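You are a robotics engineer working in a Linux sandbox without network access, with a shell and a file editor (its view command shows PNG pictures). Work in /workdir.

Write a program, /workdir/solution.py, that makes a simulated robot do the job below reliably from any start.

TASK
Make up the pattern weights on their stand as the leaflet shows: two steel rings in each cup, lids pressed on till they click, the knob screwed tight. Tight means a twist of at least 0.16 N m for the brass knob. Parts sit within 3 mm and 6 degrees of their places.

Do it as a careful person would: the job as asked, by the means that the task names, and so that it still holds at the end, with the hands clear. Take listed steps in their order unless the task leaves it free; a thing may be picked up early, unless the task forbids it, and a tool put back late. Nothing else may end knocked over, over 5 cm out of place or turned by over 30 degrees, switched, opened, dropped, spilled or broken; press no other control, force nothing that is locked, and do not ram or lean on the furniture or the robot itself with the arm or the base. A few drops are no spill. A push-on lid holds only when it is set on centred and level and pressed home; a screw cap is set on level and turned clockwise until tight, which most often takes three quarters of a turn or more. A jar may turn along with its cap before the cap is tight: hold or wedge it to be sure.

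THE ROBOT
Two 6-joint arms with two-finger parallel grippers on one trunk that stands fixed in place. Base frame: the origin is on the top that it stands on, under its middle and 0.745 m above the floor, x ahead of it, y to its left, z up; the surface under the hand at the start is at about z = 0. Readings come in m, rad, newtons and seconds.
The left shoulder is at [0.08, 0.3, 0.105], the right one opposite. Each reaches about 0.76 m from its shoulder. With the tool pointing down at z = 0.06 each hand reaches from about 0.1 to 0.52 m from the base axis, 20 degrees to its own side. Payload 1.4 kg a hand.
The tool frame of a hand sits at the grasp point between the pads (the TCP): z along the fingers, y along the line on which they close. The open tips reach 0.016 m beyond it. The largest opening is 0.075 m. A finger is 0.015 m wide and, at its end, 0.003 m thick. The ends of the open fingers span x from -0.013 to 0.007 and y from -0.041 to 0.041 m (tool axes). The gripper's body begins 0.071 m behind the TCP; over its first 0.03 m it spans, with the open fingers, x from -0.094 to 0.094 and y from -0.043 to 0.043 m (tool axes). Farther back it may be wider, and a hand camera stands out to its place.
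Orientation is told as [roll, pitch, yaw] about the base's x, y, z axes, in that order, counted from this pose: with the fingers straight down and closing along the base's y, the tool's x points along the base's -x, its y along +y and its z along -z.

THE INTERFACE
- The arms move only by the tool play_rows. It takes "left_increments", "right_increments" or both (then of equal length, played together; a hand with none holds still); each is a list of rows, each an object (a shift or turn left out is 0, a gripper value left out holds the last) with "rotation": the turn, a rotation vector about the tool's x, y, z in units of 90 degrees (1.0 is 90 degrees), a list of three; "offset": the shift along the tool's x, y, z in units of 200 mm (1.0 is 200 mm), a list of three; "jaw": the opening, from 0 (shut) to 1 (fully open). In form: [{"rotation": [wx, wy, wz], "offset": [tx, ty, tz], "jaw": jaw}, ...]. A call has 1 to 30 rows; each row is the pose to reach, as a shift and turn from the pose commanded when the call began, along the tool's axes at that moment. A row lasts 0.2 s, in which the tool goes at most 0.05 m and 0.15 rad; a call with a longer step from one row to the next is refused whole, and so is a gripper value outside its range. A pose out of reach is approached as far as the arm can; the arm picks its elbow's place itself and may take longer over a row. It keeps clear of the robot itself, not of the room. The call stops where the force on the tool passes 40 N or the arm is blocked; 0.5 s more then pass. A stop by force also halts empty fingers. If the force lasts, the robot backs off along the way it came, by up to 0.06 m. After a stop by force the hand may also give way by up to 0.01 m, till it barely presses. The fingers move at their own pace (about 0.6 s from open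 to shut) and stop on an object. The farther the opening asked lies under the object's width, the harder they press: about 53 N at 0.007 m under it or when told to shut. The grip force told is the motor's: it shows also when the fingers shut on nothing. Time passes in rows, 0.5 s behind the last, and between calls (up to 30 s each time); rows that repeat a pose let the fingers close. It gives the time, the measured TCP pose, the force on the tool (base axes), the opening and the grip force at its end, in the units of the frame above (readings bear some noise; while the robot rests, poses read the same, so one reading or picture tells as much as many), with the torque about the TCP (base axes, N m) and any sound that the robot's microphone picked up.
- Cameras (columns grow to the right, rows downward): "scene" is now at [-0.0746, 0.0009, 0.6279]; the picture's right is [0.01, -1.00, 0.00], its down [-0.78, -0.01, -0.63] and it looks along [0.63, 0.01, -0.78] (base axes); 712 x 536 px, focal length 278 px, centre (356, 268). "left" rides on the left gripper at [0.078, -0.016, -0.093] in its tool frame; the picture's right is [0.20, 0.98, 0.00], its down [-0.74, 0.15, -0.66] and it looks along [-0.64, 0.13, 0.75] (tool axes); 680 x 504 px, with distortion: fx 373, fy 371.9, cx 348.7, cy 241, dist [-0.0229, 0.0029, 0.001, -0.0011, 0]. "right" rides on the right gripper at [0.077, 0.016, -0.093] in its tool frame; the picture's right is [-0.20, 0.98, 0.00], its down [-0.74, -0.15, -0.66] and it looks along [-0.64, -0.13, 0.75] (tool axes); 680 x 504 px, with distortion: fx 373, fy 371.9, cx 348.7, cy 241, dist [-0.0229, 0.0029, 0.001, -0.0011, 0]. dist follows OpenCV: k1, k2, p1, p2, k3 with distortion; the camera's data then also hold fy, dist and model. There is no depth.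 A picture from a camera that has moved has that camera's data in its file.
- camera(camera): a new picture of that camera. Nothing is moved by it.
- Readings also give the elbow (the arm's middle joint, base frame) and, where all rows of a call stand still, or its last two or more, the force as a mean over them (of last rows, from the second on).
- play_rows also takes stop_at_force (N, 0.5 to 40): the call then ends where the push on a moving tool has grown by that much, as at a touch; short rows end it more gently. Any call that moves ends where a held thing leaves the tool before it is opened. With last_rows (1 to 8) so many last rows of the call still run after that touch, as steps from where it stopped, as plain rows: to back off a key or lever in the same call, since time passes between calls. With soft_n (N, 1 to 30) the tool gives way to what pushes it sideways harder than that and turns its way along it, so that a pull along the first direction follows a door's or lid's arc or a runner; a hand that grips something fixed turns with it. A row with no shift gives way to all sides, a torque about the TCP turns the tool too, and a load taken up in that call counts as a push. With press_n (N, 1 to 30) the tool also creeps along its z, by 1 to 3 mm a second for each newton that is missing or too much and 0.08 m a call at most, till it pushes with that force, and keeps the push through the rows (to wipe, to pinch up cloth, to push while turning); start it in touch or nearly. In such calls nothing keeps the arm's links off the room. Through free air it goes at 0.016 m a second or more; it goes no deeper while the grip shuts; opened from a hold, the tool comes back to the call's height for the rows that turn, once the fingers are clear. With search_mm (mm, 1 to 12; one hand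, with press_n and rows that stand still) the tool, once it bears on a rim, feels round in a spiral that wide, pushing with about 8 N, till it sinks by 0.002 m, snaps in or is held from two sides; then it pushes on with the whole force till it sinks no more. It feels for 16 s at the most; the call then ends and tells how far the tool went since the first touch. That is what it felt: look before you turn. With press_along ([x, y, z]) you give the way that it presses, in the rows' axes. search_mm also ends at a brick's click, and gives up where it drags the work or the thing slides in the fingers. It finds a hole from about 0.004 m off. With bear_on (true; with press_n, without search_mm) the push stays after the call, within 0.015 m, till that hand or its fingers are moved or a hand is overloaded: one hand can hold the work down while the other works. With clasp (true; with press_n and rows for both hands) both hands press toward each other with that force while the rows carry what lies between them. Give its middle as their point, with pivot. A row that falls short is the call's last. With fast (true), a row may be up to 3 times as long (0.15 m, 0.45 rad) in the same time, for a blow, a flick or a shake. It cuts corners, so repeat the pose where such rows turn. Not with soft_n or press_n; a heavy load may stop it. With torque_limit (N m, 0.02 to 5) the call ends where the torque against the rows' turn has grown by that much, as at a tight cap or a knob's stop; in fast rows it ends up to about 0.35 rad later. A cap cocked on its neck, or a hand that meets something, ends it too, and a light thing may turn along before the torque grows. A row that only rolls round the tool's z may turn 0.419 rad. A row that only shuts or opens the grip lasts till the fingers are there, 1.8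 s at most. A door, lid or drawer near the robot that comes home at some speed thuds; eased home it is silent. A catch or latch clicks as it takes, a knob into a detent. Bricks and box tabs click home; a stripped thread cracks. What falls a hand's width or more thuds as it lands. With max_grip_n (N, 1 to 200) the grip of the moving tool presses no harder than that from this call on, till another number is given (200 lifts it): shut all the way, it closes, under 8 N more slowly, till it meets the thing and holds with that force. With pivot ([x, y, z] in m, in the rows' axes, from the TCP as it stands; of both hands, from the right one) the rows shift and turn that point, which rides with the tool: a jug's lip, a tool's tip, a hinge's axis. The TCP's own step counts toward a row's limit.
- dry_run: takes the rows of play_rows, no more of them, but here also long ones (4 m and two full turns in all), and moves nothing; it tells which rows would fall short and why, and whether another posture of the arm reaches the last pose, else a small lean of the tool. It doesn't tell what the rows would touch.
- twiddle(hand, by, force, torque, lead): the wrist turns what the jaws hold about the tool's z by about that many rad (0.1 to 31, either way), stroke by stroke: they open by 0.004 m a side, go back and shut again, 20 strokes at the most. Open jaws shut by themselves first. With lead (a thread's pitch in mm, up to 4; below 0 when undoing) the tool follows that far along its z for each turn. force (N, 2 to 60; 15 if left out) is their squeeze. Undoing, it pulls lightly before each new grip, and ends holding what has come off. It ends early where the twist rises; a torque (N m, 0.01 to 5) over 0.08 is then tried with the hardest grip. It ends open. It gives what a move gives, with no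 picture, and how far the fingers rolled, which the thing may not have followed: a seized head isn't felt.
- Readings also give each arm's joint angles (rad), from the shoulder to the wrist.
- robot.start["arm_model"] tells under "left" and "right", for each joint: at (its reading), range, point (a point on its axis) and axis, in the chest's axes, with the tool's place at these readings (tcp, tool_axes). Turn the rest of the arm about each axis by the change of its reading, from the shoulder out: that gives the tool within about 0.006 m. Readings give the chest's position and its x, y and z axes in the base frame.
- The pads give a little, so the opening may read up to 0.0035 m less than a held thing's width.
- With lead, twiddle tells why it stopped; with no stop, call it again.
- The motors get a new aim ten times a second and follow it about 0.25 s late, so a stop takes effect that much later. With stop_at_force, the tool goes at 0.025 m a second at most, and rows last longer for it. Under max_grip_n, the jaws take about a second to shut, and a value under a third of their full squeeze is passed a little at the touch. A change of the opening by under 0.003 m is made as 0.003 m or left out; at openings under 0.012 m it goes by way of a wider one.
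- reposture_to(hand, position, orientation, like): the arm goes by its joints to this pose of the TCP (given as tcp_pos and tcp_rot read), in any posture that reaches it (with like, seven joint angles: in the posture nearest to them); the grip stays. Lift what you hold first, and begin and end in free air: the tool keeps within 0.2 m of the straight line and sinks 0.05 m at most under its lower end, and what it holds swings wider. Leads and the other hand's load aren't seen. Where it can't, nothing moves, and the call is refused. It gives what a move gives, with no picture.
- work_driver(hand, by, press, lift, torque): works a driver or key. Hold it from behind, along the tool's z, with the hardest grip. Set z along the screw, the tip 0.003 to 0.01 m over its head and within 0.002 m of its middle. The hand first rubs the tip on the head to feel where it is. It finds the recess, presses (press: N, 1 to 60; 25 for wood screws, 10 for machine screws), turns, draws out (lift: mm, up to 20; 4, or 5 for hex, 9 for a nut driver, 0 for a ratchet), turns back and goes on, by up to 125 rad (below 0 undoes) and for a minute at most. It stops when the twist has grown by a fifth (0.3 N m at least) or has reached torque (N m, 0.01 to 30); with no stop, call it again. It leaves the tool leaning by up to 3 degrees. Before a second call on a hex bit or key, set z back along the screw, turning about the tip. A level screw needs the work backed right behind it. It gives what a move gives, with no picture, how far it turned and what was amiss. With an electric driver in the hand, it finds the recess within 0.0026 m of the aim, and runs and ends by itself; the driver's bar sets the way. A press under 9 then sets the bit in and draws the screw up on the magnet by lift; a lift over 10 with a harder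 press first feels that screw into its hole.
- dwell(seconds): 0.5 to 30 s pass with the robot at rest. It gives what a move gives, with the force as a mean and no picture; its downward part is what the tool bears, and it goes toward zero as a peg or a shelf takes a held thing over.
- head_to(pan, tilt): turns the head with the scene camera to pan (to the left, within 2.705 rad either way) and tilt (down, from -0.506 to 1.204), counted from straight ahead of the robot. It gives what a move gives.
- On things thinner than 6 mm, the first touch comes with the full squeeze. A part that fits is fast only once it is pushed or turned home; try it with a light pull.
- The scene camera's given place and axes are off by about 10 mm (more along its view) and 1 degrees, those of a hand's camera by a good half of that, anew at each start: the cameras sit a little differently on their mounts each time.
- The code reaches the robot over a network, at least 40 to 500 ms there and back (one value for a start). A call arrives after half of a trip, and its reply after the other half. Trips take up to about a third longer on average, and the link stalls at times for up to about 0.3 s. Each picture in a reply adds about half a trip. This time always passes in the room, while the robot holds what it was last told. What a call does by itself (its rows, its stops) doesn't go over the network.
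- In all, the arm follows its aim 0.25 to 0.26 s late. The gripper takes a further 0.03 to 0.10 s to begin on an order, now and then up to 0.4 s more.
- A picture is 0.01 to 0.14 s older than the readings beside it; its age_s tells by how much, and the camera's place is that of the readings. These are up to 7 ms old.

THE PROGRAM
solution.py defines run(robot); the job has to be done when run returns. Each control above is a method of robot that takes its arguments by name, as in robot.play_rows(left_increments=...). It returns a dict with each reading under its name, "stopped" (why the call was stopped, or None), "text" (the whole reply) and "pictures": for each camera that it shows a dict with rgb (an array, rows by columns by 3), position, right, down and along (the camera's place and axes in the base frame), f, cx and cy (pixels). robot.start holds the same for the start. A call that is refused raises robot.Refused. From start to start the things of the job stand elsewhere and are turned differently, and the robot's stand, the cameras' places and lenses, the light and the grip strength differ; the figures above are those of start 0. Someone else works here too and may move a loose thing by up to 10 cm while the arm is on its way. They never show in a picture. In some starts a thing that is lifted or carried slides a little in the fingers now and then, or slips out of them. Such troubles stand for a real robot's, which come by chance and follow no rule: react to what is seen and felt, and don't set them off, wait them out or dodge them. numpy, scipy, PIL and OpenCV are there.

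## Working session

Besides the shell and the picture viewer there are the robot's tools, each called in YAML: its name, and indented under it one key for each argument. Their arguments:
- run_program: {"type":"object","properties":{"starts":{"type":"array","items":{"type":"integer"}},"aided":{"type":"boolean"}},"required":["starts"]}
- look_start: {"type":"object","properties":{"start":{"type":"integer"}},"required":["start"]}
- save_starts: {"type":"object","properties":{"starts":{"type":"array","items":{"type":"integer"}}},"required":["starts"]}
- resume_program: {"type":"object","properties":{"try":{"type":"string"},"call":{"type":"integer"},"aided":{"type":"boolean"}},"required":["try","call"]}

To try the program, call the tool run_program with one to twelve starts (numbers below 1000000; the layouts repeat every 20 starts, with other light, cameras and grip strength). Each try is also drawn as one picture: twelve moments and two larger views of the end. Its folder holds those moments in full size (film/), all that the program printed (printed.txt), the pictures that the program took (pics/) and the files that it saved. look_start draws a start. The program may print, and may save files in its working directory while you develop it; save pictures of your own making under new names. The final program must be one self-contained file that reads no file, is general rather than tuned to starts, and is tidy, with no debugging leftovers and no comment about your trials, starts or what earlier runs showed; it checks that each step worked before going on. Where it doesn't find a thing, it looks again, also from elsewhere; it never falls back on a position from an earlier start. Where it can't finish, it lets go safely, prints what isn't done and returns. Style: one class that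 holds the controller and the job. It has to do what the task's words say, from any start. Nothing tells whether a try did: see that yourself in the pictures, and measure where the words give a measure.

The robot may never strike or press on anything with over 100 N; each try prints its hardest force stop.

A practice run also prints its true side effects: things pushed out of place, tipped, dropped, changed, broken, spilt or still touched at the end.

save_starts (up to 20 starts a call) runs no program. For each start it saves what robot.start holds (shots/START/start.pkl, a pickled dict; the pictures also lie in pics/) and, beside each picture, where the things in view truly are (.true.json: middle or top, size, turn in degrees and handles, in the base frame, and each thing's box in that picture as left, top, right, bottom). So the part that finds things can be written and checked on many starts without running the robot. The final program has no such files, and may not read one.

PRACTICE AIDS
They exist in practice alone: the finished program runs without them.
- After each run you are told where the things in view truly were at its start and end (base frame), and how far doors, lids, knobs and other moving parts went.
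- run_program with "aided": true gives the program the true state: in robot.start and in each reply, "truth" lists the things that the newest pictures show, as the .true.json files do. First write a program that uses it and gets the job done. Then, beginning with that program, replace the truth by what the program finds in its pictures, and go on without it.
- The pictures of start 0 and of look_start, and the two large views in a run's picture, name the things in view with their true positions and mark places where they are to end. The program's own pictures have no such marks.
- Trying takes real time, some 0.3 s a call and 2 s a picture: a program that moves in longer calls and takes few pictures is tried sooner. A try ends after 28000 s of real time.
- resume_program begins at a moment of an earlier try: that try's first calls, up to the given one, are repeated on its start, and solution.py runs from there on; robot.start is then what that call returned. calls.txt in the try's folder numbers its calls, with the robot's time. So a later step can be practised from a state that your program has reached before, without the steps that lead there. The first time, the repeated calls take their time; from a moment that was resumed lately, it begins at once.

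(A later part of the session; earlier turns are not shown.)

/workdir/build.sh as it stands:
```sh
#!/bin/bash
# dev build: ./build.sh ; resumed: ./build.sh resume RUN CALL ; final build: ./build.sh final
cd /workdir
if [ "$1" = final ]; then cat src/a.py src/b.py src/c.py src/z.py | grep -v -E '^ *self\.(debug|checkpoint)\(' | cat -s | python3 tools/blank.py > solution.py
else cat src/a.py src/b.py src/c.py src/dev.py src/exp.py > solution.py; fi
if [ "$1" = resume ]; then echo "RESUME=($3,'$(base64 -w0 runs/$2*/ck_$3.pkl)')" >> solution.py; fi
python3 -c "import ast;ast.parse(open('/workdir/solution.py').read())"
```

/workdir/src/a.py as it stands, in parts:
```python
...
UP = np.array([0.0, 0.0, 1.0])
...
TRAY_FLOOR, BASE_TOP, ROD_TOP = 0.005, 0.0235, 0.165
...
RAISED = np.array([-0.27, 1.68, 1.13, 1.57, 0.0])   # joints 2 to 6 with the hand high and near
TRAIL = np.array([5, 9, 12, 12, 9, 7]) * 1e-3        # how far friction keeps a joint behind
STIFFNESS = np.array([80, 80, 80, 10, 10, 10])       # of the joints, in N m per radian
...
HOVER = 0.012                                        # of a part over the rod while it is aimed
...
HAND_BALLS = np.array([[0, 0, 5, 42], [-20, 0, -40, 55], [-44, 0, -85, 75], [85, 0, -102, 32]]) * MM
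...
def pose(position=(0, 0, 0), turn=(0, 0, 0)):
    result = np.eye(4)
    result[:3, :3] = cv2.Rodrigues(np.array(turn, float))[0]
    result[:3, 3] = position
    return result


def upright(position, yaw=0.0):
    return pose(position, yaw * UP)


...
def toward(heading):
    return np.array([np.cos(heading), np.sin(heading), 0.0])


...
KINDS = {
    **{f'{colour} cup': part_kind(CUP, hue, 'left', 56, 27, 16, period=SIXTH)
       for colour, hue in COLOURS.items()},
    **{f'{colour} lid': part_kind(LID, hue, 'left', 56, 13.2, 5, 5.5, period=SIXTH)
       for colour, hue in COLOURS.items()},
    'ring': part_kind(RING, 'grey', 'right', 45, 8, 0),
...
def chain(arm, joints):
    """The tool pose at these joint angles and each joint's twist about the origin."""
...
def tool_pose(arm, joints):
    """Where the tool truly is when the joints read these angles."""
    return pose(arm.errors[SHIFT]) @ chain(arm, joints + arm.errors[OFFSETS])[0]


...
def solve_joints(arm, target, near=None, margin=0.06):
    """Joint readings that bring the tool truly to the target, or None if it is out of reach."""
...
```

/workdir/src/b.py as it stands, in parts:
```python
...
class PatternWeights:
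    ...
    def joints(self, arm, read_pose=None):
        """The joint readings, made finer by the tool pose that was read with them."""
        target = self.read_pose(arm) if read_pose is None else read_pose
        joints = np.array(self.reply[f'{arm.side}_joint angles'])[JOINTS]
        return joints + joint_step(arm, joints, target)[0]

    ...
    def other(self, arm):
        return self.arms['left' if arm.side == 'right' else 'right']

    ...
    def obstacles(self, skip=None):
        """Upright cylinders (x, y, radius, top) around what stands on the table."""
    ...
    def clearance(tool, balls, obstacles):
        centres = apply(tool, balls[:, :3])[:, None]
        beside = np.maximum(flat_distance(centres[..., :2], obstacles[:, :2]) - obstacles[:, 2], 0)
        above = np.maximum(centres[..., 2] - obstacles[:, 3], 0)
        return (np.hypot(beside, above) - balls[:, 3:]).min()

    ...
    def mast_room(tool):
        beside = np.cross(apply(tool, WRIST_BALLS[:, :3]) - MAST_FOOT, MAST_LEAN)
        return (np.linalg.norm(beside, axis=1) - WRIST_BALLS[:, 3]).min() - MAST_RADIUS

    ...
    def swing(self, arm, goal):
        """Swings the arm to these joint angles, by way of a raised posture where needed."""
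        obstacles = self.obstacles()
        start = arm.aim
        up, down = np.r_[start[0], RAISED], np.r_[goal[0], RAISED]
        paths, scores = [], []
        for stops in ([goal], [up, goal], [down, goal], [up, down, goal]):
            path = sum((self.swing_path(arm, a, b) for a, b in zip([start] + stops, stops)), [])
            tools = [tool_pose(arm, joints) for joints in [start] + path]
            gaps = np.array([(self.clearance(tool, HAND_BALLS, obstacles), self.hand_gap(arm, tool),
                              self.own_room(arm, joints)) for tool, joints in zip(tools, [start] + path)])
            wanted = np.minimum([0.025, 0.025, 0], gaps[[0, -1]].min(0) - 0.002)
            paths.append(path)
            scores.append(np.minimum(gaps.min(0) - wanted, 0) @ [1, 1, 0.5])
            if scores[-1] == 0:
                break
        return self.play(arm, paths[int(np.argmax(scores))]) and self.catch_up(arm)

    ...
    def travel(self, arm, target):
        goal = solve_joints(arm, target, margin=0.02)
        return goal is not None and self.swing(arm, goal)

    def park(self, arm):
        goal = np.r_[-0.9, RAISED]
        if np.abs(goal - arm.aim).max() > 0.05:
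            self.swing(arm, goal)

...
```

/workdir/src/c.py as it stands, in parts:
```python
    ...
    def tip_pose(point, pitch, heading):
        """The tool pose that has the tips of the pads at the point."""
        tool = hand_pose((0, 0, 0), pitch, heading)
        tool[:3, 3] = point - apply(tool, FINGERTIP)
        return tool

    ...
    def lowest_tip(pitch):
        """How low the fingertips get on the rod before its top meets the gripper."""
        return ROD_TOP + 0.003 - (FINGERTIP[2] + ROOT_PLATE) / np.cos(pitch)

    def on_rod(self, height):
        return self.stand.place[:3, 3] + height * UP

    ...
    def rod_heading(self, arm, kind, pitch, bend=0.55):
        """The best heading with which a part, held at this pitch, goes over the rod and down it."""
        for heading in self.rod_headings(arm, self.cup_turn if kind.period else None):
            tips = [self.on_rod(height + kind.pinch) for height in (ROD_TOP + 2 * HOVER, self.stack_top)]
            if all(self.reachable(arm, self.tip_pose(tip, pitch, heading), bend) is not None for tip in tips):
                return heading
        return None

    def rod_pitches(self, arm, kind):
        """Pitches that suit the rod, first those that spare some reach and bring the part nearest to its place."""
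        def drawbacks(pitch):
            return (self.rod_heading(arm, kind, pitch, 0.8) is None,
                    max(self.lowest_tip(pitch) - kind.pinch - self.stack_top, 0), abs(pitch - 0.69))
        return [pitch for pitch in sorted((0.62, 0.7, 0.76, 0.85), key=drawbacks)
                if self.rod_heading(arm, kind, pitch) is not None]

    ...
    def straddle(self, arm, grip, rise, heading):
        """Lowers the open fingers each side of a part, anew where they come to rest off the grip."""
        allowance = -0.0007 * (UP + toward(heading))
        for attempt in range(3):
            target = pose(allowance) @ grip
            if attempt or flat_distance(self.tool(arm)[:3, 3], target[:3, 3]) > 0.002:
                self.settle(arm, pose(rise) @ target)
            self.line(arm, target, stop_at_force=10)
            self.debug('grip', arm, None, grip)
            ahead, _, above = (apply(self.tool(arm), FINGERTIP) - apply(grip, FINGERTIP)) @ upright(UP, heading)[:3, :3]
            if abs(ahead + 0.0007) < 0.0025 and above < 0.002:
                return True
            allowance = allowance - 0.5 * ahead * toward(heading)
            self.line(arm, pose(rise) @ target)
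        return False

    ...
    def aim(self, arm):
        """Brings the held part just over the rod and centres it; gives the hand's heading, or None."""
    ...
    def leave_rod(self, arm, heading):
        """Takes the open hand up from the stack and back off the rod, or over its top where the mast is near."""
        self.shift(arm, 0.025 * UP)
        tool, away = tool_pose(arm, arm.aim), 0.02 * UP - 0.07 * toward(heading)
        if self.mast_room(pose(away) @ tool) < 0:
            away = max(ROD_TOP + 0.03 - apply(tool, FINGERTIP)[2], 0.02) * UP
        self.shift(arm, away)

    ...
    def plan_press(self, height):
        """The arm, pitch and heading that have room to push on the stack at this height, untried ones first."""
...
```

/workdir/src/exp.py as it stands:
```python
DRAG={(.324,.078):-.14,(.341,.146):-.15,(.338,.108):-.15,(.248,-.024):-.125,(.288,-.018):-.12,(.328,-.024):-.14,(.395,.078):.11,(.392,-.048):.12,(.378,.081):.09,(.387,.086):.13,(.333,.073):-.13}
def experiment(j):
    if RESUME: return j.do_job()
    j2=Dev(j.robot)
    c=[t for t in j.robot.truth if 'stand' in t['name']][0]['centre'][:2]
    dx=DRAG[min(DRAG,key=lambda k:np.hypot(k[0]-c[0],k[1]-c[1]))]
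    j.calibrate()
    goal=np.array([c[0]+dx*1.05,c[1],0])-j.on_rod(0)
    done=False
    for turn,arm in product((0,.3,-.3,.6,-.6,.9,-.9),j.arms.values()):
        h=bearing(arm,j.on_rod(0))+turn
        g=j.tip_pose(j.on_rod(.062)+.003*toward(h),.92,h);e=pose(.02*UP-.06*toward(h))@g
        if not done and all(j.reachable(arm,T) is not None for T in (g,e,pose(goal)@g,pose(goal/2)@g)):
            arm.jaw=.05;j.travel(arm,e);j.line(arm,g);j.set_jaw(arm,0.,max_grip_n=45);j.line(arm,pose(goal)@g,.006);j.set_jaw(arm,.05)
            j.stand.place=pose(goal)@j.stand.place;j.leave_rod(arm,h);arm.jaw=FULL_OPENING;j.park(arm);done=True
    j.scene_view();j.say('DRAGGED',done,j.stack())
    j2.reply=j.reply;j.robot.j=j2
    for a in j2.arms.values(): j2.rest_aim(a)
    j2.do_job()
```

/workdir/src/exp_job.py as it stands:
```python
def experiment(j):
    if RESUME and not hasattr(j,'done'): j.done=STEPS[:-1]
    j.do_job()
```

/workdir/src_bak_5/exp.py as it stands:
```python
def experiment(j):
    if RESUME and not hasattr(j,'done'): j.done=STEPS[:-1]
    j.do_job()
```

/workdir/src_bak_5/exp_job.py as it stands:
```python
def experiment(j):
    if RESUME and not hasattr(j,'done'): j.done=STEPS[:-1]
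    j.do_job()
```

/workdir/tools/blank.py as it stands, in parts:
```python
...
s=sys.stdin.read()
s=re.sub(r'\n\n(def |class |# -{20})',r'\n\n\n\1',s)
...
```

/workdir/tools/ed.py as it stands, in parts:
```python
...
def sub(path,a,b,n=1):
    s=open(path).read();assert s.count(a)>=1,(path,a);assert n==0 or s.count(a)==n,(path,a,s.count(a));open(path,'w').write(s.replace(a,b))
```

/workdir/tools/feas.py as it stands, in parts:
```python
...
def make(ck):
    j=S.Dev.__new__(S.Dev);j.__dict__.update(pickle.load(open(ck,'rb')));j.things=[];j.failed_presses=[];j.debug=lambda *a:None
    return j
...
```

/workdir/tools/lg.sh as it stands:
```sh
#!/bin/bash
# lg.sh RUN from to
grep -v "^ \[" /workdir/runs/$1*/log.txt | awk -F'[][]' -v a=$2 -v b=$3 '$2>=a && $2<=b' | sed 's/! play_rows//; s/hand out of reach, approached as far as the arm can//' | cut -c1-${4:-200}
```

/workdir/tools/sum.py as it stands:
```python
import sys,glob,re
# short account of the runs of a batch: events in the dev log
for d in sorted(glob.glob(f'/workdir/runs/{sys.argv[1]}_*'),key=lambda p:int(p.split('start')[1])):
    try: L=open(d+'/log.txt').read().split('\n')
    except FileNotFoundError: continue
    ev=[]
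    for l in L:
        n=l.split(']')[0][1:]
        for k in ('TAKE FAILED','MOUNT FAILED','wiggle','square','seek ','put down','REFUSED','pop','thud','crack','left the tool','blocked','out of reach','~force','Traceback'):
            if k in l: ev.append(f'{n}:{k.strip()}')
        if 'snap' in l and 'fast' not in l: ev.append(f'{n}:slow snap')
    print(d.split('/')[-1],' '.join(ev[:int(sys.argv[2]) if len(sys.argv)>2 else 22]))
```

```bash
cd /workdir; cat tools/feas.py; echo ------; cat tools/feas2.py; echo -----; cat tools/off.py | head -40; cat tools/ed.py
```

```text
import pickle,sys
import numpy as np
sys.path.insert(0,'/workdir')
import solution as S
from solution import *
def make(ck):
    j=S.Dev.__new__(S.Dev);j.__dict__.update(pickle.load(open(ck,'rb')));j.things=[];j.failed_presses=[];j.debug=lambda *a:None
    return j
def check(j,x,y,yaw):
    j.stand.place=upright([x,y,0],yaw);out=[]
    for a in j.arms.values(): a.aim=np.r_[-0.9,RAISED]
    j.stack_top=BASE_TOP
    for a in j.arms.values():
        for p,s in ((.35,0),(.5,.6),(.5,-.6)):
            if j.vantage(a,j.on_rod(.04),p,s,.33,.2,wary=True) is None: out.append('vs'+a.side[0])
    for name,top in (('white cup',BASE_TOP),('ring',.05),('white lid',.05),('purple lid',.12),('pincushion',.127),('knob',.152)):
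        j.stack_top=top;k=KINDS[name];a=j.arms[k.side];p=j.rod_pitches(a,k)
        if not p:
            a=j.other(a);p=j.rod_pitches(a,k);out.append(('swap:' if p else 'NONE:')+name)
            if not p: continue
        h=j.rod_heading(a,k,p[0]);a.aim=solve_joints(a,j.tip_pose(j.on_rod(ROD_TOP+2*HOVER+k.pinch),p[0],h))
        if j.vantage(j.other(a),j.on_rod(.155),.6,0,.28,.15,wary=True) is None: out.append('watch:'+name)
        if name=='knob':
            r=[np.ptp(j.stroke_range(a,partial(j.tip_pose,j.on_rod(KNOB_PINCH),q)) or 0) for q in (.7,.85,1.)]
            if max(r)<1: out.append('stroke%.1f'%max(r))
        a.aim=np.r_[-0.9,RAISED]
        if j.vantage(a,j.on_rod(top+.015),.4,0,.22,-.08) is None: out.append('insp:'+name)
    for h,top in ((.058,.05),(.093,.085),(.127,.12)):
        j.stack_top=top
        try:
            a,p,hd=j.plan_press(h)
            q=j.reachable(a,j.tip_pose(j.on_rod(h),p,hd));aim=j.pushing(a,q,PUSH)
            c=max(0.17-j.camera_room(a,aim),0.1*(aim[3]+0.1-a.limits[3,1]),0)
            if h<.06 or c>0: out.append('press%d:%s%.2f/%.1f/c%.0f'%(h*1e3,a.side[0],p,hd-bearing(a,j.on_rod(0)),c*1e3))
        except RuntimeError: out.append('NOPRESS%d'%(h*1e3))
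    return out
if __name__=='__main__':
    j=make('/workdir/runs/054_start106/ck_53.pkl')
    for x in map(float,sys.argv[1].split(',')):
        for y in map(float,sys.argv[2].split(',')):
            for yaw in (-1.57,-1.3): print(x,y,yaw,*check(j,x,y,yaw),flush=True)
------
import sys;sys.path.insert(0,'/workdir/tools')
from feas import *
import collections
j=make('/workdir/runs/054_start106/ck_53.pkl')
def scan(arm,point,wary,dists,lifts):
    ob=j.obstacles();ok=[];why=collections.Counter()
    for p,t,d,l in product(np.arange(-.6,1.3,.15),np.arange(-3.0,3.1,.2),dists,lifts):
        h=bearing(arm,point)+t;sl=p+.4+l;eye=point+d*(np.cos(sl)*UP-np.sin(sl)*toward(h))
        T=hand_pose((0,0,0),p,h);T[:3,3]=eye-apply(T,arm.mount[:3,3])
        if wary and T[2,3]<ROD_TOP+.025 and flat_distance(T[:3,3],point)<.155: why['wary']+=1
        elif flat_distance(eye,arm.points[0])<.12: why['eye']+=1
        elif j.hand_gap(arm,T)<.026: why['gap']+=1
        elif j.clearance(T,HAND_BALLS,ob)<.03: why['clr']+=1
        elif j.reachable(arm,T) is None: why['reach']+=1
        else: ok.append((round(p,2),round(t,1),d,l))
    print(dict(why),len(ok));print([tuple(map(float,o)) for o in ok[::max(1,len(ok)//25)]])
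if __name__=='__main__':
  for x,y in ((.22,.15),(.25,.15),(.22,.09)):
    j.stand.place=upright([x,y,0],-1.57);L,R=j.arms['left'],j.arms['right']
    for a in (L,R): a.aim=np.r_[-0.9,RAISED]
    print(x,y,'vs');j.stack_top=BASE_TOP;scan(L,j.on_rod(.04),True,(.23,.28,.33),(0,.2))
    print('insp');j.stack_top=.12;scan(L,j.on_rod(.135),False,(.17,.22),(-.08,))
    k=KINDS['ring'];j.stack_top=.05;p=j.rod_pitches(R,k);h=j.rod_heading(R,k,p[0]);R.aim=solve_joints(R,j.tip_pose(j.on_rod(ROD_TOP+2*HOVER+k.pinch),p[0],h))
    print('watch');scan(L,j.on_rod(.155),True,(.18,.23,.28,.33),(0,.15))
-----
import sys,pickle,glob,os,time; sys.path.insert(0,'/workdir')
import importlib,solution
from solution import *
def load(run):
    d=glob.glob(f'/workdir/runs/{run}*')[0]
    if os.path.exists(d+'/log.pkl'): st,log=pickle.load(open(d+'/log.pkl','rb'));return d,st,log
    f=open(d+'/log2.pkl','rb');st=pickle.load(f);log=[]
    while f.peek(1): log.append(pickle.load(f))
    return d,st,log
class Fake:
    def __init__(s,st): s.start=st;s.Refused=Exception;s.n=0;s.truths=list(st.get('truth',[]));s.truth=s.truths;s.quiet=False
    def say(s,*a):
        if not s.quiet: print(f'[{s.n}]',*a)
    def camera(s,camera): return s.entry[3]
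    def at(s,j,e):
        s.entry=e;s.n=e[0];j.reply=e[4];s.truth=e[3].get('truth',[]);s.truths+=s.truth
        if len(e)>5:
            for k,(t,h) in e[5].items(): j.arms[k].trailing=t;j.arms[k].held=h
        return e[2]['camera']
def restore(run,ck,ckrun=None):
    d,st,log=load(run);f=Fake(st);j=Dev.__new__(Dev)
    j.__dict__.update(pickle.load(open(glob.glob(f'/workdir/runs/{ckrun or run}*')[0]+f'/ck_{ck}.pkl','rb')));j.robot=f;j.reply=st
    return j,f,{e[0]:e for e in log}
A,B,C,D='/workdir/src/a.py','/workdir/src/b.py','/workdir/src/c.py','/workdir/src/dev.py'
def sub(path,a,b,n=1):
    s=open(path).read();assert s.count(a)>=1,(path,a);assert n==0 or s.count(a)==n,(path,a,s.count(a));open(path,'w').write(s.replace(a,b))
```

```bash
cd /workdir; cp src/exp_job.py src/exp.py; ./build.sh; cat > tools/feas3.py <<'E'
import sys;sys.path.insert(0,'/workdir/tools')
from feas import *
j=make('/workdir/runs/054_start106/ck_53.pkl')
rec={}
def play(arm,path,*a,**k):
    ob=j.obstacles()
    rec['m']=min(rec.get('m',9),min(j.mast_room(chain(arm,q)[0]) for q in path))
    rec['c']=min(j.clearance(tool_pose(arm,q),HAND_BALLS,ob) for q in path)-j.clearance(tool_pose(arm,arm.aim),HAND_BALLS,ob).clip(None,j.clearance(tool_pose(arm,path[-1]),HAND_BALLS,ob)).clip(None,.025)
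    arm.aim=path[-1];return True
j.play=play;j.catch_up=lambda *a:True
for b in (1.0,1.2,1.4,1.6,1.8,2.0): print(b,'%.3f'%j.mast_room(chain(j.arms['left'],np.r_[b,RAISED])[0]),end='; ')
print()
def trip(a,T,h,label,out,entry=None):
    for o in j.arms.values(): o.aim=np.r_[-0.9,RAISED]
    rec.clear()
    if not j.travel(a,T if entry is None else entry): out.append(label+':notravel');return
    m0,c0=rec['m'],rec['c']
    q=solve_joints(a,T,a.aim,0.0)
    if q is None: out.append(label+':noik');return
    a.aim=q;rec.clear();j.leave_rod(a,h);b=a.aim[0];j.park(a)
    if min(m0,rec['m'])<-.004 or min(c0,rec['c'])<-.006: out.append('%s(%s b%.1f m%.0f/%.0f c%.0f/%.0f)'%(label,a.side[0],b,m0*1e3,rec['m']*1e3,c0*1e3,rec['c']*1e3))
for x in map(float,sys.argv[1].split(',')):
  for y in map(float,sys.argv[2].split(',')):
    for yaw in (-1.57,-1.2):
        j.stand.place=upright([x,y,0],yaw);out=[]
        for name,top in (('white cup',BASE_TOP),('ring',.05),('purple lid',.12),('pincushion',.127),('knob',.152)):
            j.stack_top=top;k=KINDS[name];a=j.arms[k.side];p=j.rod_pitches(a,k)
            if not p:
                a=j.other(a);p=j.rod_pitches(a,k)
                if not p: out.append('NONE'+name);continue
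            h=j.rod_heading(a,k,p[0])
            trip(a,j.tip_pose(j.on_rod(max(j.lowest_tip(p[0]),top+.007)),p[0],h),h,name,out,j.tip_pose(j.on_rod(ROD_TOP+2*HOVER+k.pinch),p[0],h))
        for hh,top in ((.058,.05),(.127,.12)):
            j.stack_top=top
            try: a,p,h=j.plan_press(hh)
            except RuntimeError: out.append('NOPRESS');continue
            ab=j.tip_pose(j.on_rod(hh+.012),p,h)
            trip(a,ab,h,'press',out,pose(.018*UP-.07*toward(h))@ab)
        print(x,y,yaw,*out,flush=True)
E
time python3 tools/feas3.py .17,.2,.24 -0.06,0,.06,.13
```

```text
1.0 0.170; 1.2 0.128; 1.4 0.085; 1.6 0.036; 1.8 -0.011; 2.0 -0.039; 
0.17 -0.06 -1.57
0.17 -0.06 -1.2
0.17 0.0 -1.57
0.17 0.0 -1.2
0.17 0.06 -1.57
0.17 0.06 -1.2
0.17 0.13 -1.57
0.17 0.13 -1.2
0.2 -0.06 -1.57
0.2 -0.06 -1.2
0.2 0.0 -1.57
0.2 0.0 -1.2
0.2 0.06 -1.57
0.2 0.06 -1.2
0.2 0.13 -1.57 white cup(l b1.8 m97/-4 c-1/3)
0.2 0.13 -1.2
0.24 -0.06 -1.57
0.24 -0.06 -1.2
0.24 0.0 -1.57
0.24 0.0 -1.2
0.24 0.06 -1.57
0.24 0.06 -1.2
0.24 0.13 -1.57
0.24 0.13 -1.2
real	0m23.742s
user	0m23.727s
sys	0m0.068s
```

```bash
cd /workdir; python3 - <<'E'
import sys;sys.path.insert(0,'tools')
from ed import *
sub(B,"        up, down = np.r_[start[0], RAISED], np.r_[goal[0], RAISED]\n","        up, down = (np.r_[min(joints[0], SHORT_OF_MAST), RAISED] for joints in (start, goal))\n")
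sub(A,"TRAIL = np.array([5, 9,","SHORT_OF_MAST = 1.55                                 # how far inward joint 1 may turn in that posture\nTRAIL = np.array([5, 9,")
sub(C,"abs(ahead + 0.0007) < 0.0025 and above < 0.002:","abs(ahead + 0.0007) < 0.0025 and above < 0.002 + 0.001 * attempt:")
E
./build.sh; python3 tools/feas3.py .17,.2,.22 .1,.13,.15; sed -n 20,30p src/a.py; ls runs/057_start30/ck*; ./build.sh resume 057_start30 277
```

```text
1.0 0.170; 1.2 0.128; 1.4 0.085; 1.6 0.036; 1.8 -0.011; 2.0 -0.039; 
0.17 0.1 -1.57
0.17 0.1 -1.2
0.17 0.13 -1.57
0.17 0.13 -1.2
0.17 0.15 -1.57
0.17 0.15 -1.2
0.2 0.1 -1.57
0.2 0.1 -1.2
0.2 0.13 -1.57
0.2 0.13 -1.2
0.2 0.15 -1.57
0.2 0.15 -1.2
0.22 0.1 -1.57
0.22 0.1 -1.2
0.22 0.13 -1.57
0.22 0.13 -1.2
0.22 0.15 -1.57
0.22 0.15 -1.2

TRAY_FLOOR, BASE_TOP, ROD_TOP = 0.005, 0.0235, 0.165
CUP_HEIGHT, CUP_DEPTH = 0.027, 0.0232
FULL_OPENING = 0.075
FINGERTIP = np.array([6.4, 0.0, 16.5]) * MM          # the lowest corner of the leaning pads
JOINTS = [0, 1, 3, 4, 5, 6]
RAISED = np.array([-0.27, 1.68, 1.13, 1.57, 0.0])   # joints 2 to 6 with the hand high and near
SHORT_OF_MAST = 1.55                                 # how far inward joint 1 may turn in that posture
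TRAIL = np.array([5, 9, 12, 12, 9, 7]) * 1e-3        # how far friction keeps a joint behind
STIFFNESS = np.array([80, 80, 80, 10, 10, 10])       # of the joints, in N m per radian
# An arm's errors: joint offsets, a shift of the whole, the camera's seat and the joints' play.
runs/057_start30/ck_126.pkl
runs/057_start30/ck_166.pkl
runs/057_start30/ck_196.pkl
runs/057_start30/ck_240.pkl
runs/057_start30/ck_277.pkl
runs/057_start30/ck_45.pkl
runs/057_start30/ck_95.pkl
```

resume_program:
  try: "057_start30"
  call: 277
  aided: true

```text
start 30: the program ran to its end; ended at 2181 s after 486 calls; force stops 0; side effects: none; picture: runs/058_start30/film.png
truly, at the start (base frame, m): weight stand middle [0.333, 0.073, 0.083], turned -92.0 degrees; weight cup middle [0.29, 0.289, 0.018], turned -73.0 degrees; steel ring middle [0.296, -0.096, 0.009], turned -101.0 degrees; steel ring middle [0.389, -0.114, 0.009], turned -101.0 degrees; steel ring middle [0.283, -0.167, 0.009], turned -101.0 degrees; steel ring middle [0.376, -0.184, 0.009], turned -101.0 degrees; weight cup middle [0.264, 0.377, 0.018], turned -73.0 degrees; steel ring middle [0.269, -0.237, 0.009], turned -101.0 degrees; steel ring middle [0.363, -0.255, 0.009], turned -101.0 degrees; ring pincushion middle [0.35, -0.323, 0.018], turned -101.0 degrees; weight lid middle [0.36, 0.405, 0.012], turned -73.0 degrees; weight lid middle [0.386, 0.317, 0.012], turned -73.0 degrees; weight lid middle [0.333, 0.494, 0.012], turned -73.0 degrees; brass knob middle [0.257, -0.305, 0.015], turned -101.0 degrees; ring tray middle [0.326, -0.208, 0.007], turned -101.0 degrees; cup tray middle [0.312, 0.391, 0.007], turned -73.0 degrees
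truly, at the end (base frame, m): weight stand middle [0.215, 0.081, 0.083], turned -87.0 degrees; weight cup middle [0.215, 0.081, 0.037], turned -86.0 degrees; weight cup middle [0.215, 0.08, 0.072], turned 153.0 degrees; weight cup middle [0.215, 0.08, 0.106], turned 152.0 degrees; ring pincushion middle [0.215, 0.08, 0.14], turned -27.0 degrees; weight lid middle [0.215, 0.081, 0.052], turned -146.0 degrees; weight lid middle [0.215, 0.08, 0.086], turned -147.0 degrees; weight lid middle [0.215, 0.08, 0.121], turned -148.0 degrees; brass knob middle [0.215, 0.081, 0.165], turned 5.0 degrees; cup tray middle [0.312, 0.391, 0.007], turned -73.0 degrees; ring tray middle [0.326, -0.208, 0.007], turned -101.0 degrees
```

```bash
cd /workdir; python3 tools/sum.py 058; cp -r src src_bak_6; ./build.sh final; python3 tools/unused.py; awk 'length>120{print FILENAME": "FNR": "length}' solution.py; grep -n -i -E "debug|checkpoint|truth|traceback|pickle|open\(" solution.py; wc solution.py; cp solution.py my/final_v2.py
```

```text
058_start30 375:square 389:square 404:square 565:square 580:square 596:square
unused def run
unused def __init__
unused attrs {None}
 1725 10462 90555 solution.py
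```

```bash
cd /workdir; tools/lg.sh 058_start30 365 425 220 | grep -v -E "settle|hover"
```

```text
[365]   lower True lag [-0.2 -0.   0.9] tip z 165.4 [0.2, -0.8, 0.2]
[366]   lower True lag [ 0.4 -0.9  0.4] tip z 151.9 [0.0, -0.9, 0.5]
[367]   lower True lag [-0.3 -0.7  0.3] tip z 96.0 [0.2, -1.0, 1.1]
[374]   inspect q 0.86/59 [0.1 0.1 5.1] yaw 0.2 tilt 0.4 [('stand', 215, 81, 83, -87.0, 0)] [('cup', 215, 81, 72, 153.0, 0), ('ring', 215, 81, 75, -51.0, 0), ('lid', 215, 81, 88, -147.0, 0)]
[375]    square left 0.85 2.340148826727336
[388]   inspect q 0.91/64 [0.1 0.1 4.7] yaw 0.0 tilt 0.4 [('stand', 215, 81, 83, -87.0, 0)] [('cup', 215, 81, 72, 153.0, 0), ('ring', 215, 81, 75, -51.0, 0), ('lid', 215, 80, 88, -147.0, 0)]
[389]    square left 0.85 2.324629250798738
[403]   inspect q 0.89/61 [ 0.1 -0.1  5.2] yaw -0.0 tilt 0.5 [('stand', 215, 81, 83, -87.0, 0)] [('cup', 215, 80, 72, 153.0, 0), ('ring', 215, 81, 75, -51.0, 0), ('lid', 215, 80, 88, -147.0, 0)]
[404]    square left 0.85 2.3457059031833554
[418]   inspect q 0.85/62 [-0.  -0.5  4.8] yaw 0.0 tilt 0.4 [('stand', 215, 81, 83, -87.0, 0)] [('cup', 215, 80, 72, 153.0, 0), ('ring', 215, 81, 75, -51.0, 0), ('lid', 215, 80, 88, -147.0, 0)]
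[418]   press right 0.6 1.1823100588260236
[425]   touch [ 0.7 -1.  11.3] [-0.4, -1.1, -0.9]
```

run_program:
  starts: [110,111,112,113,114,115,116,117,118,119]
  aided: false

```text
start 110: the program ran to its end; ended at 1701 s after 615 calls; force stops 0; side effects: none; picture: runs/059_start110/film.png
truly, at the start (base frame, m): weight stand middle [0.333, 0.073, 0.083], turned -92.0 degrees; weight cup middle [0.29, 0.289, 0.018], turned -73.0 degrees; steel ring middle [0.296, -0.096, 0.009], turned -101.0 degrees; steel ring middle [0.389, -0.114, 0.009], turned -101.0 degrees; steel ring middle [0.283, -0.167, 0.009], turned -101.0 degrees; steel ring middle [0.376, -0.184, 0.009], turned -101.0 degrees; weight cup middle [0.264, 0.377, 0.018], turned -73.0 degrees; steel ring middle [0.269, -0.237, 0.009], turned -101.0 degrees; steel ring middle [0.363, -0.255, 0.009], turned -101.0 degrees; ring pincushion middle [0.35, -0.323, 0.018], turned -101.0 degrees; weight lid middle [0.36, 0.405, 0.012], turned -73.0 degrees; weight lid middle [0.386, 0.317, 0.012], turned -73.0 degrees; brass knob middle [0.257, -0.305, 0.015], turned -101.0 degrees; ring tray middle [0.326, -0.208, 0.007], turned -101.0 degrees; cup tray middle [0.312, 0.391, 0.007], turned -73.0 degrees; pattern weight set leaflet middle [0.577, 0.075, 0.133], turned -90.0 degrees
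truly, at the end (base frame, m): weight stand middle [0.333, 0.073, 0.083], turned -92.0 degrees; weight cup middle [0.333, 0.073, 0.037], turned -152.0 degrees; weight cup middle [0.333, 0.074, 0.072], turned 148.0 degrees; weight cup middle [0.333, 0.073, 0.106], turned 148.0 degrees; ring pincushion middle [0.333, 0.073, 0.14], turned -42.0 degrees; weight lid middle [0.333, 0.073, 0.052], turned -152.0 degrees; weight lid middle [0.333, 0.074, 0.086], turned -152.0 degrees; weight lid middle [0.333, 0.073, 0.121], turned -152.0 degrees; brass knob middle [0.333, 0.073, 0.165], turned -11.0 degrees; cup tray middle [0.312, 0.391, 0.007], turned -73.0 degrees; ring tray middle [0.326, -0.208, 0.007], turned -101.0 degrees

start 111: the program ran to its end; ended at 1555 s after 606 calls; force stops 0; side effects: none; picture: runs/059_start111/film.png
truly, at the start (base frame, m): weight stand middle [0.351, -0.041, 0.083], turned -90.0 degrees; weight cup middle [0.309, 0.153, 0.018], turned -78.0 degrees; steel ring middle [0.29, -0.207, 0.009], turned -87.0 degrees; steel ring middle [0.385, -0.202, 0.009], turned -87.0 degrees; weight cup middle [0.272, 0.333, 0.018], turned -78.0 degrees; steel ring middle [0.293, -0.278, 0.009], turned -87.0 degrees; steel ring middle [0.388, -0.274, 0.009], turned -87.0 degrees; weight cup middle [0.29, 0.243, 0.018], turned -78.0 degrees; steel ring middle [0.297, -0.35, 0.009], turned -87.0 degrees; steel ring middle [0.392, -0.346, 0.009], turned -87.0 degrees; ring pincushion middle [0.395, -0.415, 0.018], turned -87.0 degrees; weight lid middle [0.388, 0.264, 0.012], turned -78.0 degrees; weight lid middle [0.407, 0.173, 0.012], turned -78.0 degrees; weight lid middle [0.369, 0.354, 0.012], turned -78.0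 degrees; brass knob middle [0.3, -0.419, 0.015], turned -87.0 degrees; ring tray middle [0.345, -0.309, 0.007], turned -87.0 degrees
truly, at the end (base frame, m): weight stand middle [0.351, -0.041, 0.083], turned -90.0 degrees; weight cup middle [0.352, -0.041, 0.037], turned -90.0 degrees; weight cup middle [0.352, -0.041, 0.072], turned -90.0 degrees; weight cup middle [0.351, -0.041, 0.106], turned -150.0 degrees; ring pincushion middle [0.351, -0.041, 0.142], turned -30.0 degrees; weight lid middle [0.352, -0.041, 0.052], turned -150.0 degrees; weight lid middle [0.352, -0.041, 0.086], turned -150.0 degrees; weight lid middle [0.351, -0.041, 0.122], turned -150.0 degrees; brass knob middle [0.351, -0.041, 0.165], turned -19.0 degrees; ring tray middle [0.345, -0.309, 0.007], turned -87.0 degrees; cup tray middle [0.339, 0.253, 0.007], turned -78.0 degrees

start 112: the program ran to its end; ended at 1630 s after 596 calls; force stops 0; side effects: none; picture: runs/059_start112/film.png
truly, at the start (base frame, m): weight stand middle [0.338, 0.108, 0.083], turned -90.0 degrees; weight cup middle [0.322, 0.354, 0.018], turned -98.0 degrees; steel ring middle [0.281, -0.051, 0.009], turned -90.0 degrees; steel ring middle [0.376, -0.052, 0.009], turned -90.0 degrees; steel ring middle [0.281, -0.123, 0.009], turned -90.0 degrees; steel ring middle [0.376, -0.124, 0.009], turned -90.0 degrees; weight cup middle [0.335, 0.445, 0.018], turned -98.0 degrees; steel ring middle [0.28, -0.195, 0.009], turned -90.0 degrees; steel ring middle [0.375, -0.196, 0.009], turned -90.0 degrees; ring pincushion middle [0.375, -0.265, 0.018], turned -90.0 degrees; weight lid middle [0.434, 0.431, 0.012], turned -98.0 degrees; weight lid middle [0.421, 0.34, 0.012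], turned -98.0 degrees; weight lid middle [0.447, 0.522, 0.012], turned -98.0 degrees; brass knob middle [0.28, -0.264, 0.015], turned -90.0 degrees; cup tray middle [0.384, 0.438, 0.007], turned -98.0 degrees; ring tray middle [0.331, -0.157, 0.007], turned -90.0 degrees
truly, at the end (base frame, m): weight stand middle [0.338, 0.108, 0.083], turned -90.0 degrees; weight cup middle [0.338, 0.108, 0.037], turned -149.0 degrees; weight cup middle [0.338, 0.108, 0.072], turned 150.0 degrees; weight cup middle [0.338, 0.108, 0.106], turned 150.0 degrees; ring pincushion middle [0.338, 0.108, 0.14], turned -27.0 degrees; weight lid middle [0.338, 0.108, 0.052], turned 151.0 degrees; weight lid middle [0.338, 0.108, 0.086], turned -150.0 degrees; weight lid middle [0.338, 0.108, 0.121], turned 150.0 degrees; brass knob middle [0.338, 0.108, 0.165], turned -25.0 degrees; cup tray middle [0.384, 0.438, 0.007], turned -98.0 degrees; ring tray middle [0.331, -0.157, 0.007], turned -90.0 degrees

start 113: the program ran to its end; ended at 1899 s after 606 calls; force stops 0; side effects: none; picture: runs/059_start113/film.png
truly, at the start (base frame, m): weight stand middle [0.341, 0.146, 0.083], turned -94.0 degrees; weight cup middle [0.302, 0.33, 0.018], turned -93.0 degrees; steel ring middle [0.32, -0.053, 0.009], turned -101.0 degrees; steel ring middle [0.414, -0.071, 0.009], turned -101.0 degrees; steel ring middle [0.307, -0.124, 0.009], turned -101.0 degrees; steel ring middle [0.4, -0.142, 0.009], turned -101.0 degrees; weight cup middle [0.307, 0.422, 0.018], turned -93.0 degrees; steel ring middle [0.293, -0.195, 0.009], turned -101.0 degrees; steel ring middle [0.387, -0.212, 0.009], turned -101.0 degrees; ring pincushion middle [0.374, -0.28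, 0.018], turned -101.0 degrees; weight lid middle [0.407, 0.417, 0.012], turned -93.0 degrees; weight lid middle [0.402, 0.325, 0.012], turned -93.0 degrees; weight lid middle [0.411, 0.509, 0.012], turned -93.0 degrees; brass knob middle [0.281, -0.262, 0.015], turned -101.0 degrees; cup tray middle [0.357, 0.419, 0.007], turned -93.0 degrees; ring tray middle [0.35, -0.166, 0.007], turned -101.0 degrees
truly, at the end (base frame, m): weight stand middle [0.341, 0.146, 0.083], turned -94.0 degrees; weight cup middle [0.341, 0.146, 0.037], turned -153.0 degrees; weight cup middle [0.342, 0.146, 0.072], turned -154.0 degrees; weight cup middle [0.341, 0.146, 0.106], turned -94.0 degrees; ring pincushion middle [0.341, 0.145, 0.14], turned -44.0 degrees; weight lid middle [0.341, 0.146, 0.052], turned -154.0 degrees; weight lid middle [0.342, 0.146, 0.086], turned -95.0 degrees; weight lid middle [0.341, 0.146, 0.121], turned -154.0 degrees; brass knob middle [0.341, 0.146, 0.165], turned -25.0 degrees; cup tray middle [0.357, 0.419, 0.007], turned -93.0 degrees; ring tray middle [0.35, -0.165, 0.007], turned -101.0 degrees

start 114: the program ran to its end; ended at 1561 s after 589 calls; force stops 0; side effects: none; picture: runs/059_start114/film.png
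truly, at the start (base frame, m): weight stand middle [0.328, -0.024, 0.083], turned -74.0 degrees; weight cup middle [0.258, 0.169, 0.018], turned -93.0 degrees; steel ring middle [0.274, -0.22, 0.009], turned -94.0 degrees; steel ring middle [0.369, -0.226, 0.009], turned -94.0 degrees; weight cup middle [0.266, 0.353, 0.018], turned -93.0 degrees; steel ring middle [0.27, -0.292, 0.009], turned -94.0 degrees; steel ring middle [0.365, -0.298, 0.009], turned -94.0 degrees; weight cup middle [0.262, 0.261, 0.018], turned -93.0 degrees; steel ring middle [0.265, -0.364, 0.009], turned -94.0 degrees; steel ring middle [0.36, -0.37, 0.009], turned -94.0 degrees; ring pincushion middle [0.356, -0.438, 0.018], turned -94.0 degrees; weight lid middle [0.362, 0.256, 0.012], turned -93.0 degrees; weight lid middle [0.358, 0.164, 0.012], turned -93.0 degrees; weight lid middle [0.366, 0.348, 0.012], turned -93.0 degrees; ring tray middle [0.318, -0.328, 0.007], turned -94.0 degrees; cup tray middle [0.312, 0.258, 0.007], turned -93.0 degrees
truly, at the end (base frame, m): weight stand middle [0.328, -0.024, 0.083], turned -74.0 degrees; weight cup middle [0.328, -0.024, 0.037], turned -134.0 degrees; weight cup middle [0.328, -0.024, 0.072], turned 167.0 degrees; weight cup middle [0.327, -0.024, 0.106], turned -74.0 degrees; ring pincushion middle [0.328, -0.024, 0.14], turned -23.0 degrees; weight lid middle [0.328, -0.024, 0.052], turned -133.0 degrees; weight lid middle [0.328, -0.024, 0.086], turned -134.0 degrees; weight lid middle [0.327, -0.024, 0.121], turned -134.0 degrees; brass knob middle [0.328, -0.024, 0.165], turned 6.0 degrees; ring tray middle [0.318, -0.327, 0.007], turned -94.0 degrees; cup tray middle [0.312, 0.258, 0.007], turned -93.0 degrees

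start 115: the program ran to its end; ended at 1549 s after 559 calls; force stops 0; side effects: none; picture: runs/059_start115/film.png
truly, at the start (base frame, m): weight stand middle [0.378, 0.081, 0.083], turned -93.0 degrees; weight cup middle [0.298, 0.271, 0.018], turned -91.0 degrees; steel ring middle [0.272, -0.144, 0.009], turned -71.0 degrees; steel ring middle [0.362, -0.113, 0.009], turned -71.0 degrees; weight cup middle [0.302, 0.455, 0.018], turned -91.0 degrees; steel ring middle [0.295, -0.212, 0.009], turned -71.0 degrees; steel ring middle [0.385, -0.182, 0.009], turned -71.0 degrees; weight cup middle [0.3, 0.363, 0.018], turned -91.0 degrees; steel ring middle [0.319, -0.281, 0.009], turned -71.0 degrees; steel ring middle [0.409, -0.25, 0.009], turned -71.0 degrees; ring pincushion middle [0.431, -0.315, 0.018], turned -71.0 degrees; weight lid middle [0.4, 0.362, 0.012], turned -91.0 degrees; weight lid middle [0.398, 0.27, 0.012], turned -91.0 degrees; weight lid middle [0.402, 0.454, 0.012], turned -91.0 degrees; brass knob middle [0.341, -0.346, 0.015], turned -71.0 degrees; cup tray middle [0.35, 0.363, 0.007], turned -91.0 degrees
truly, at the end (base frame, m): weight stand middle [0.378, 0.081, 0.083], turned -94.0 degrees; weight cup middle [0.378, 0.081, 0.037], turned -94.0 degrees; weight cup middle [0.378, 0.081, 0.072], turned 146.0 degrees; weight cup middle [0.378, 0.081, 0.106], turned 147.0 degrees; ring pincushion middle [0.378, 0.081, 0.14], turned -19.0 degrees; weight lid middle [0.378, 0.081, 0.052], turned -154.0 degrees; weight lid middle [0.378, 0.081, 0.086], turned -154.0 degrees; weight lid middle [0.378, 0.081, 0.121], turned -152.0 degrees; brass knob middle [0.378, 0.081, 0.165], turned -19.0 degrees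; cup tray middle [0.35, 0.363, 0.007], turned -91.0 degrees; ring tray middle [0.353, -0.227, 0.007], turned -71.0 degrees

start 116: the program ran to its end; ended at 1814 s after 626 calls; force stops 0; side effects: none; picture: runs/059_start116/film.png
truly, at the start (base frame, m): weight stand middle [0.392, -0.048, 0.083], turned -92.0 degrees; weight cup middle [0.277, 0.17, 0.018], turned -107.0 degrees; steel ring middle [0.321, -0.227, 0.009], turned -97.0 degrees; steel ring middle [0.416, -0.239, 0.009], turned -97.0 degrees; weight cup middle [0.331, 0.345, 0.018], turned -107.0 degrees; steel ring middle [0.313, -0.299, 0.009], turned -97.0 degrees; steel ring middle [0.407, -0.31, 0.009], turned -97.0 degrees; weight cup middle [0.304, 0.257, 0.018], turned -107.0 degrees; steel ring middle [0.304, -0.37, 0.009], turned -97.0 degrees; steel ring middle [0.398, -0.382, 0.009], turned -97.0 degrees; ring pincushion middle [0.39, -0.45, 0.018], turned -97.0 degrees; weight lid middle [0.4, 0.228, 0.012], turned -107.0 degrees; weight lid middle [0.373, 0.14, 0.012], turned -107.0 degrees; weight lid middle [0.427, 0.316, 0.012], turned -107.0 degrees; brass knob middle [0.295, -0.439, 0.015], turned -97.0 degrees; cup tray middle [0.352, 0.243, 0.007], turned -107.0 degrees
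truly, at the end (base frame, m): weight stand middle [0.392, -0.048, 0.083], turned -92.0 degrees; weight cup middle [0.392, -0.049, 0.037], turned -151.0 degrees; weight cup middle [0.392, -0.049, 0.072], turned -151.0 degrees; weight cup middle [0.392, -0.049, 0.106], turned 148.0 degrees; ring pincushion middle [0.392, -0.048, 0.14], turned -35.0 degrees; weight lid middle [0.392, -0.049, 0.052], turned -151.0 degrees; weight lid middle [0.392, -0.049, 0.086], turned -152.0 degrees; weight lid middle [0.392, -0.049, 0.121], turned -152.0 degrees; brass knob middle [0.392, -0.048, 0.165], turned -30.0 degrees; ring tray middle [0.358, -0.338, 0.007], turned -97.0 degrees; cup tray middle [0.352, 0.243, 0.007], turned -107.0 degrees

start 117: the program ran to its end; ended at 1634 s after 591 calls; force stops 0; side effects: none; picture: runs/059_start117/film.png
truly, at the start (base frame, m): weight stand middle [0.338, 0.038, 0.083], turned -100.0 degrees; weight cup middle [0.267, 0.246, 0.018], turned -81.0 degrees; steel ring middle [0.271, -0.152, 0.009], turned -97.0 degrees; steel ring middle [0.366, -0.164, 0.009], turned -97.0 degrees; steel ring middle [0.263, -0.224, 0.009], turned -97.0 degrees; steel ring middle [0.357, -0.235, 0.009], turned -97.0 degrees; weight cup middle [0.252, 0.337, 0.018], turned -81.0 degrees; steel ring middle [0.254, -0.295, 0.009], turned -97.0 degrees; steel ring middle [0.348, -0.307, 0.009], turned -97.0 degrees; ring pincushion middle [0.34, -0.375, 0.018], turned -97.0 degrees; weight lid middle [0.35, 0.353, 0.012], turned -81.0 degrees; weight lid middle [0.366, 0.262, 0.012], turned -81.0 degrees; weight lid middle [0.335, 0.444, 0.012], turned -81.0 degrees; brass knob middle [0.246, -0.364, 0.015],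 turned -97.0 degrees; cup tray middle [0.301, 0.345, 0.007], turned -81.0 degrees; ring tray middle [0.308, -0.263, 0.007], turned -97.0 degrees
truly, at the end (base frame, m): weight stand middle [0.338, 0.038, 0.083], turned -100.0 degrees; weight cup middle [0.338, 0.038, 0.037], turned 140.0 degrees; weight cup middle [0.337, 0.038, 0.072], turned 140.0 degrees; weight cup middle [0.337, 0.038, 0.106], turned 140.0 degrees; ring pincushion middle [0.337, 0.038, 0.14], turned -29.0 degrees; weight lid middle [0.338, 0.038, 0.052], turned -160.0 degrees; weight lid middle [0.337, 0.038, 0.086], turned -160.0 degrees; weight lid middle [0.337, 0.038, 0.121], turned -160.0 degrees; brass knob middle [0.338, 0.038, 0.165], turned 11.0 degrees; cup tray middle [0.301, 0.345, 0.007], turned -81.0 degrees; ring tray middle [0.309, -0.263, 0.007], turned -97.0 degrees

start 118: the program ran to its end; ended at 1523 s after 587 calls; force stops 0; side effects: none; picture: runs/059_start118/film.png
truly, at the start (base frame, m): weight stand middle [0.389, 0.074, 0.083], turned -53.0 degrees; weight cup middle [0.279, 0.291, 0.018], turned -97.0 degrees; steel ring middle [0.286, -0.142, 0.009], turned -83.0 degrees; steel ring middle [0.38, -0.13, 0.009], turned -83.0 degrees; weight cup middle [0.3, 0.474, 0.018], turned -97.0 degrees; steel ring middle [0.295, -0.214, 0.009], turned -83.0 degrees; steel ring middle [0.389, -0.201, 0.009], turned -83.0 degrees; weight cup middle [0.29, 0.382, 0.018], turned -97.0 degrees; steel ring middle [0.304, -0.285, 0.009], turned -83.0 degrees; steel ring middle [0.399, -0.273, 0.009], turned -83.0 degrees; ring pincushion middle [0.407, -0.341, 0.018], turned -83.0 degrees; weight lid middle [0.389, 0.371, 0.012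], turned -97.0 degrees; weight lid middle [0.378, 0.279, 0.012], turned -97.0 degrees; weight lid middle [0.399, 0.462, 0.012], turned -97.0 degrees; brass knob middle [0.313, -0.353, 0.015], turned -83.0 degrees; ring tray middle [0.349, -0.24, 0.007], turned -83.0 degrees
truly, at the end (base frame, m): weight stand middle [0.389, 0.074, 0.083], turned -53.0 degrees; weight cup middle [0.389, 0.075, 0.037], turned -172.0 degrees; weight cup middle [0.389, 0.075, 0.072], turned -173.0 degrees; weight cup middle [0.389, 0.074, 0.106], turned -113.0 degrees; ring pincushion middle [0.389, 0.074, 0.14], turned -26.0 degrees; weight lid middle [0.389, 0.075, 0.052], turned -173.0 degrees; weight lid middle [0.389, 0.075, 0.086], turned -113.0 degrees; weight lid middle [0.389, 0.074, 0.121], turned -173.0 degrees; brass knob middle [0.389, 0.074, 0.165], turned -25.0 degrees; cup tray middle [0.339, 0.376, 0.007], turned -97.0 degrees; ring tray middle [0.349, -0.24, 0.007], turned -83.0 degrees

start 119: the program ran to its end; ended at 1689 s after 599 calls; force stops 0; side effects: none; picture: runs/059_start119/film.png
truly, at the start (base frame, m): weight stand middle [0.383, -0.03, 0.083], turned -113.0 degrees; weight cup middle [0.324, 0.202, 0.018], turned -91.0 degrees; steel ring middle [0.294, -0.205, 0.009], turned -90.0 degrees; steel ring middle [0.389, -0.205, 0.009], turned -90.0 degrees; weight cup middle [0.326, 0.386, 0.018], turned -91.0 degrees; steel ring middle [0.294, -0.277, 0.009], turned -90.0 degrees; steel ring middle [0.389, -0.277, 0.009], turned -90.0 degrees; weight cup middle [0.325, 0.294, 0.018], turned -91.0 degrees; steel ring middle [0.295, -0.349, 0.009], turned -90.0 degrees; steel ring middle [0.39, -0.349,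 0.009], turned -90.0 degrees; ring pincushion middle [0.39, -0.418, 0.018], turned -90.0 degrees; weight lid middle [0.425, 0.293, 0.012], turned -91.0 degrees; weight lid middle [0.424, 0.201, 0.012], turned -91.0 degrees; weight lid middle [0.426, 0.385, 0.012], turned -91.0 degrees; brass knob middle [0.295, -0.418, 0.015], turned -90.0 degrees; cup tray middle [0.375, 0.293, 0.007], turned -91.0 degrees
truly, at the end (base frame, m): weight stand middle [0.383, -0.03, 0.083], turned -113.0 degrees; weight cup middle [0.383, -0.03, 0.037], turned -112.0 degrees; weight cup middle [0.383, -0.03, 0.072], turned -113.0 degrees; weight cup middle [0.383, -0.03, 0.106], turned -112.0 degrees; ring pincushion middle [0.382, -0.03, 0.14], turned -30.0 degrees; weight lid middle [0.383, -0.03, 0.052], turned -113.0 degrees; weight lid middle [0.383, -0.03, 0.086], turned -112.0 degrees; weight lid middle [0.383, -0.03, 0.121], turned -112.0 degrees; brass knob middle [0.383, -0.03, 0.165], turned -68.0 degrees; ring tray middle [0.345, -0.31, 0.007], turned -90.0 degrees; cup tray middle [0.375, 0.293, 0.007], turned -91.0 degrees
```

```bash
cd /workdir; ls runs/059_start110; for d in runs/059_*; do echo "== $d"; cat $d/printed.txt | head -5; grep -c . $d/calls.txt; grep -v -E "play_rows$|camera$" $d/calls.txt | head; done
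```

```text
calls.txt
film
film.png
pics
printed.txt
solution.py
== runs/059_start110
615
== runs/059_start111
606
== runs/059_start112
596
== runs/059_start113
606
== runs/059_start114
589
== runs/059_start115
559
== runs/059_start116
626
== runs/059_start117
591
== runs/059_start118
587
== runs/059_start119
599
```

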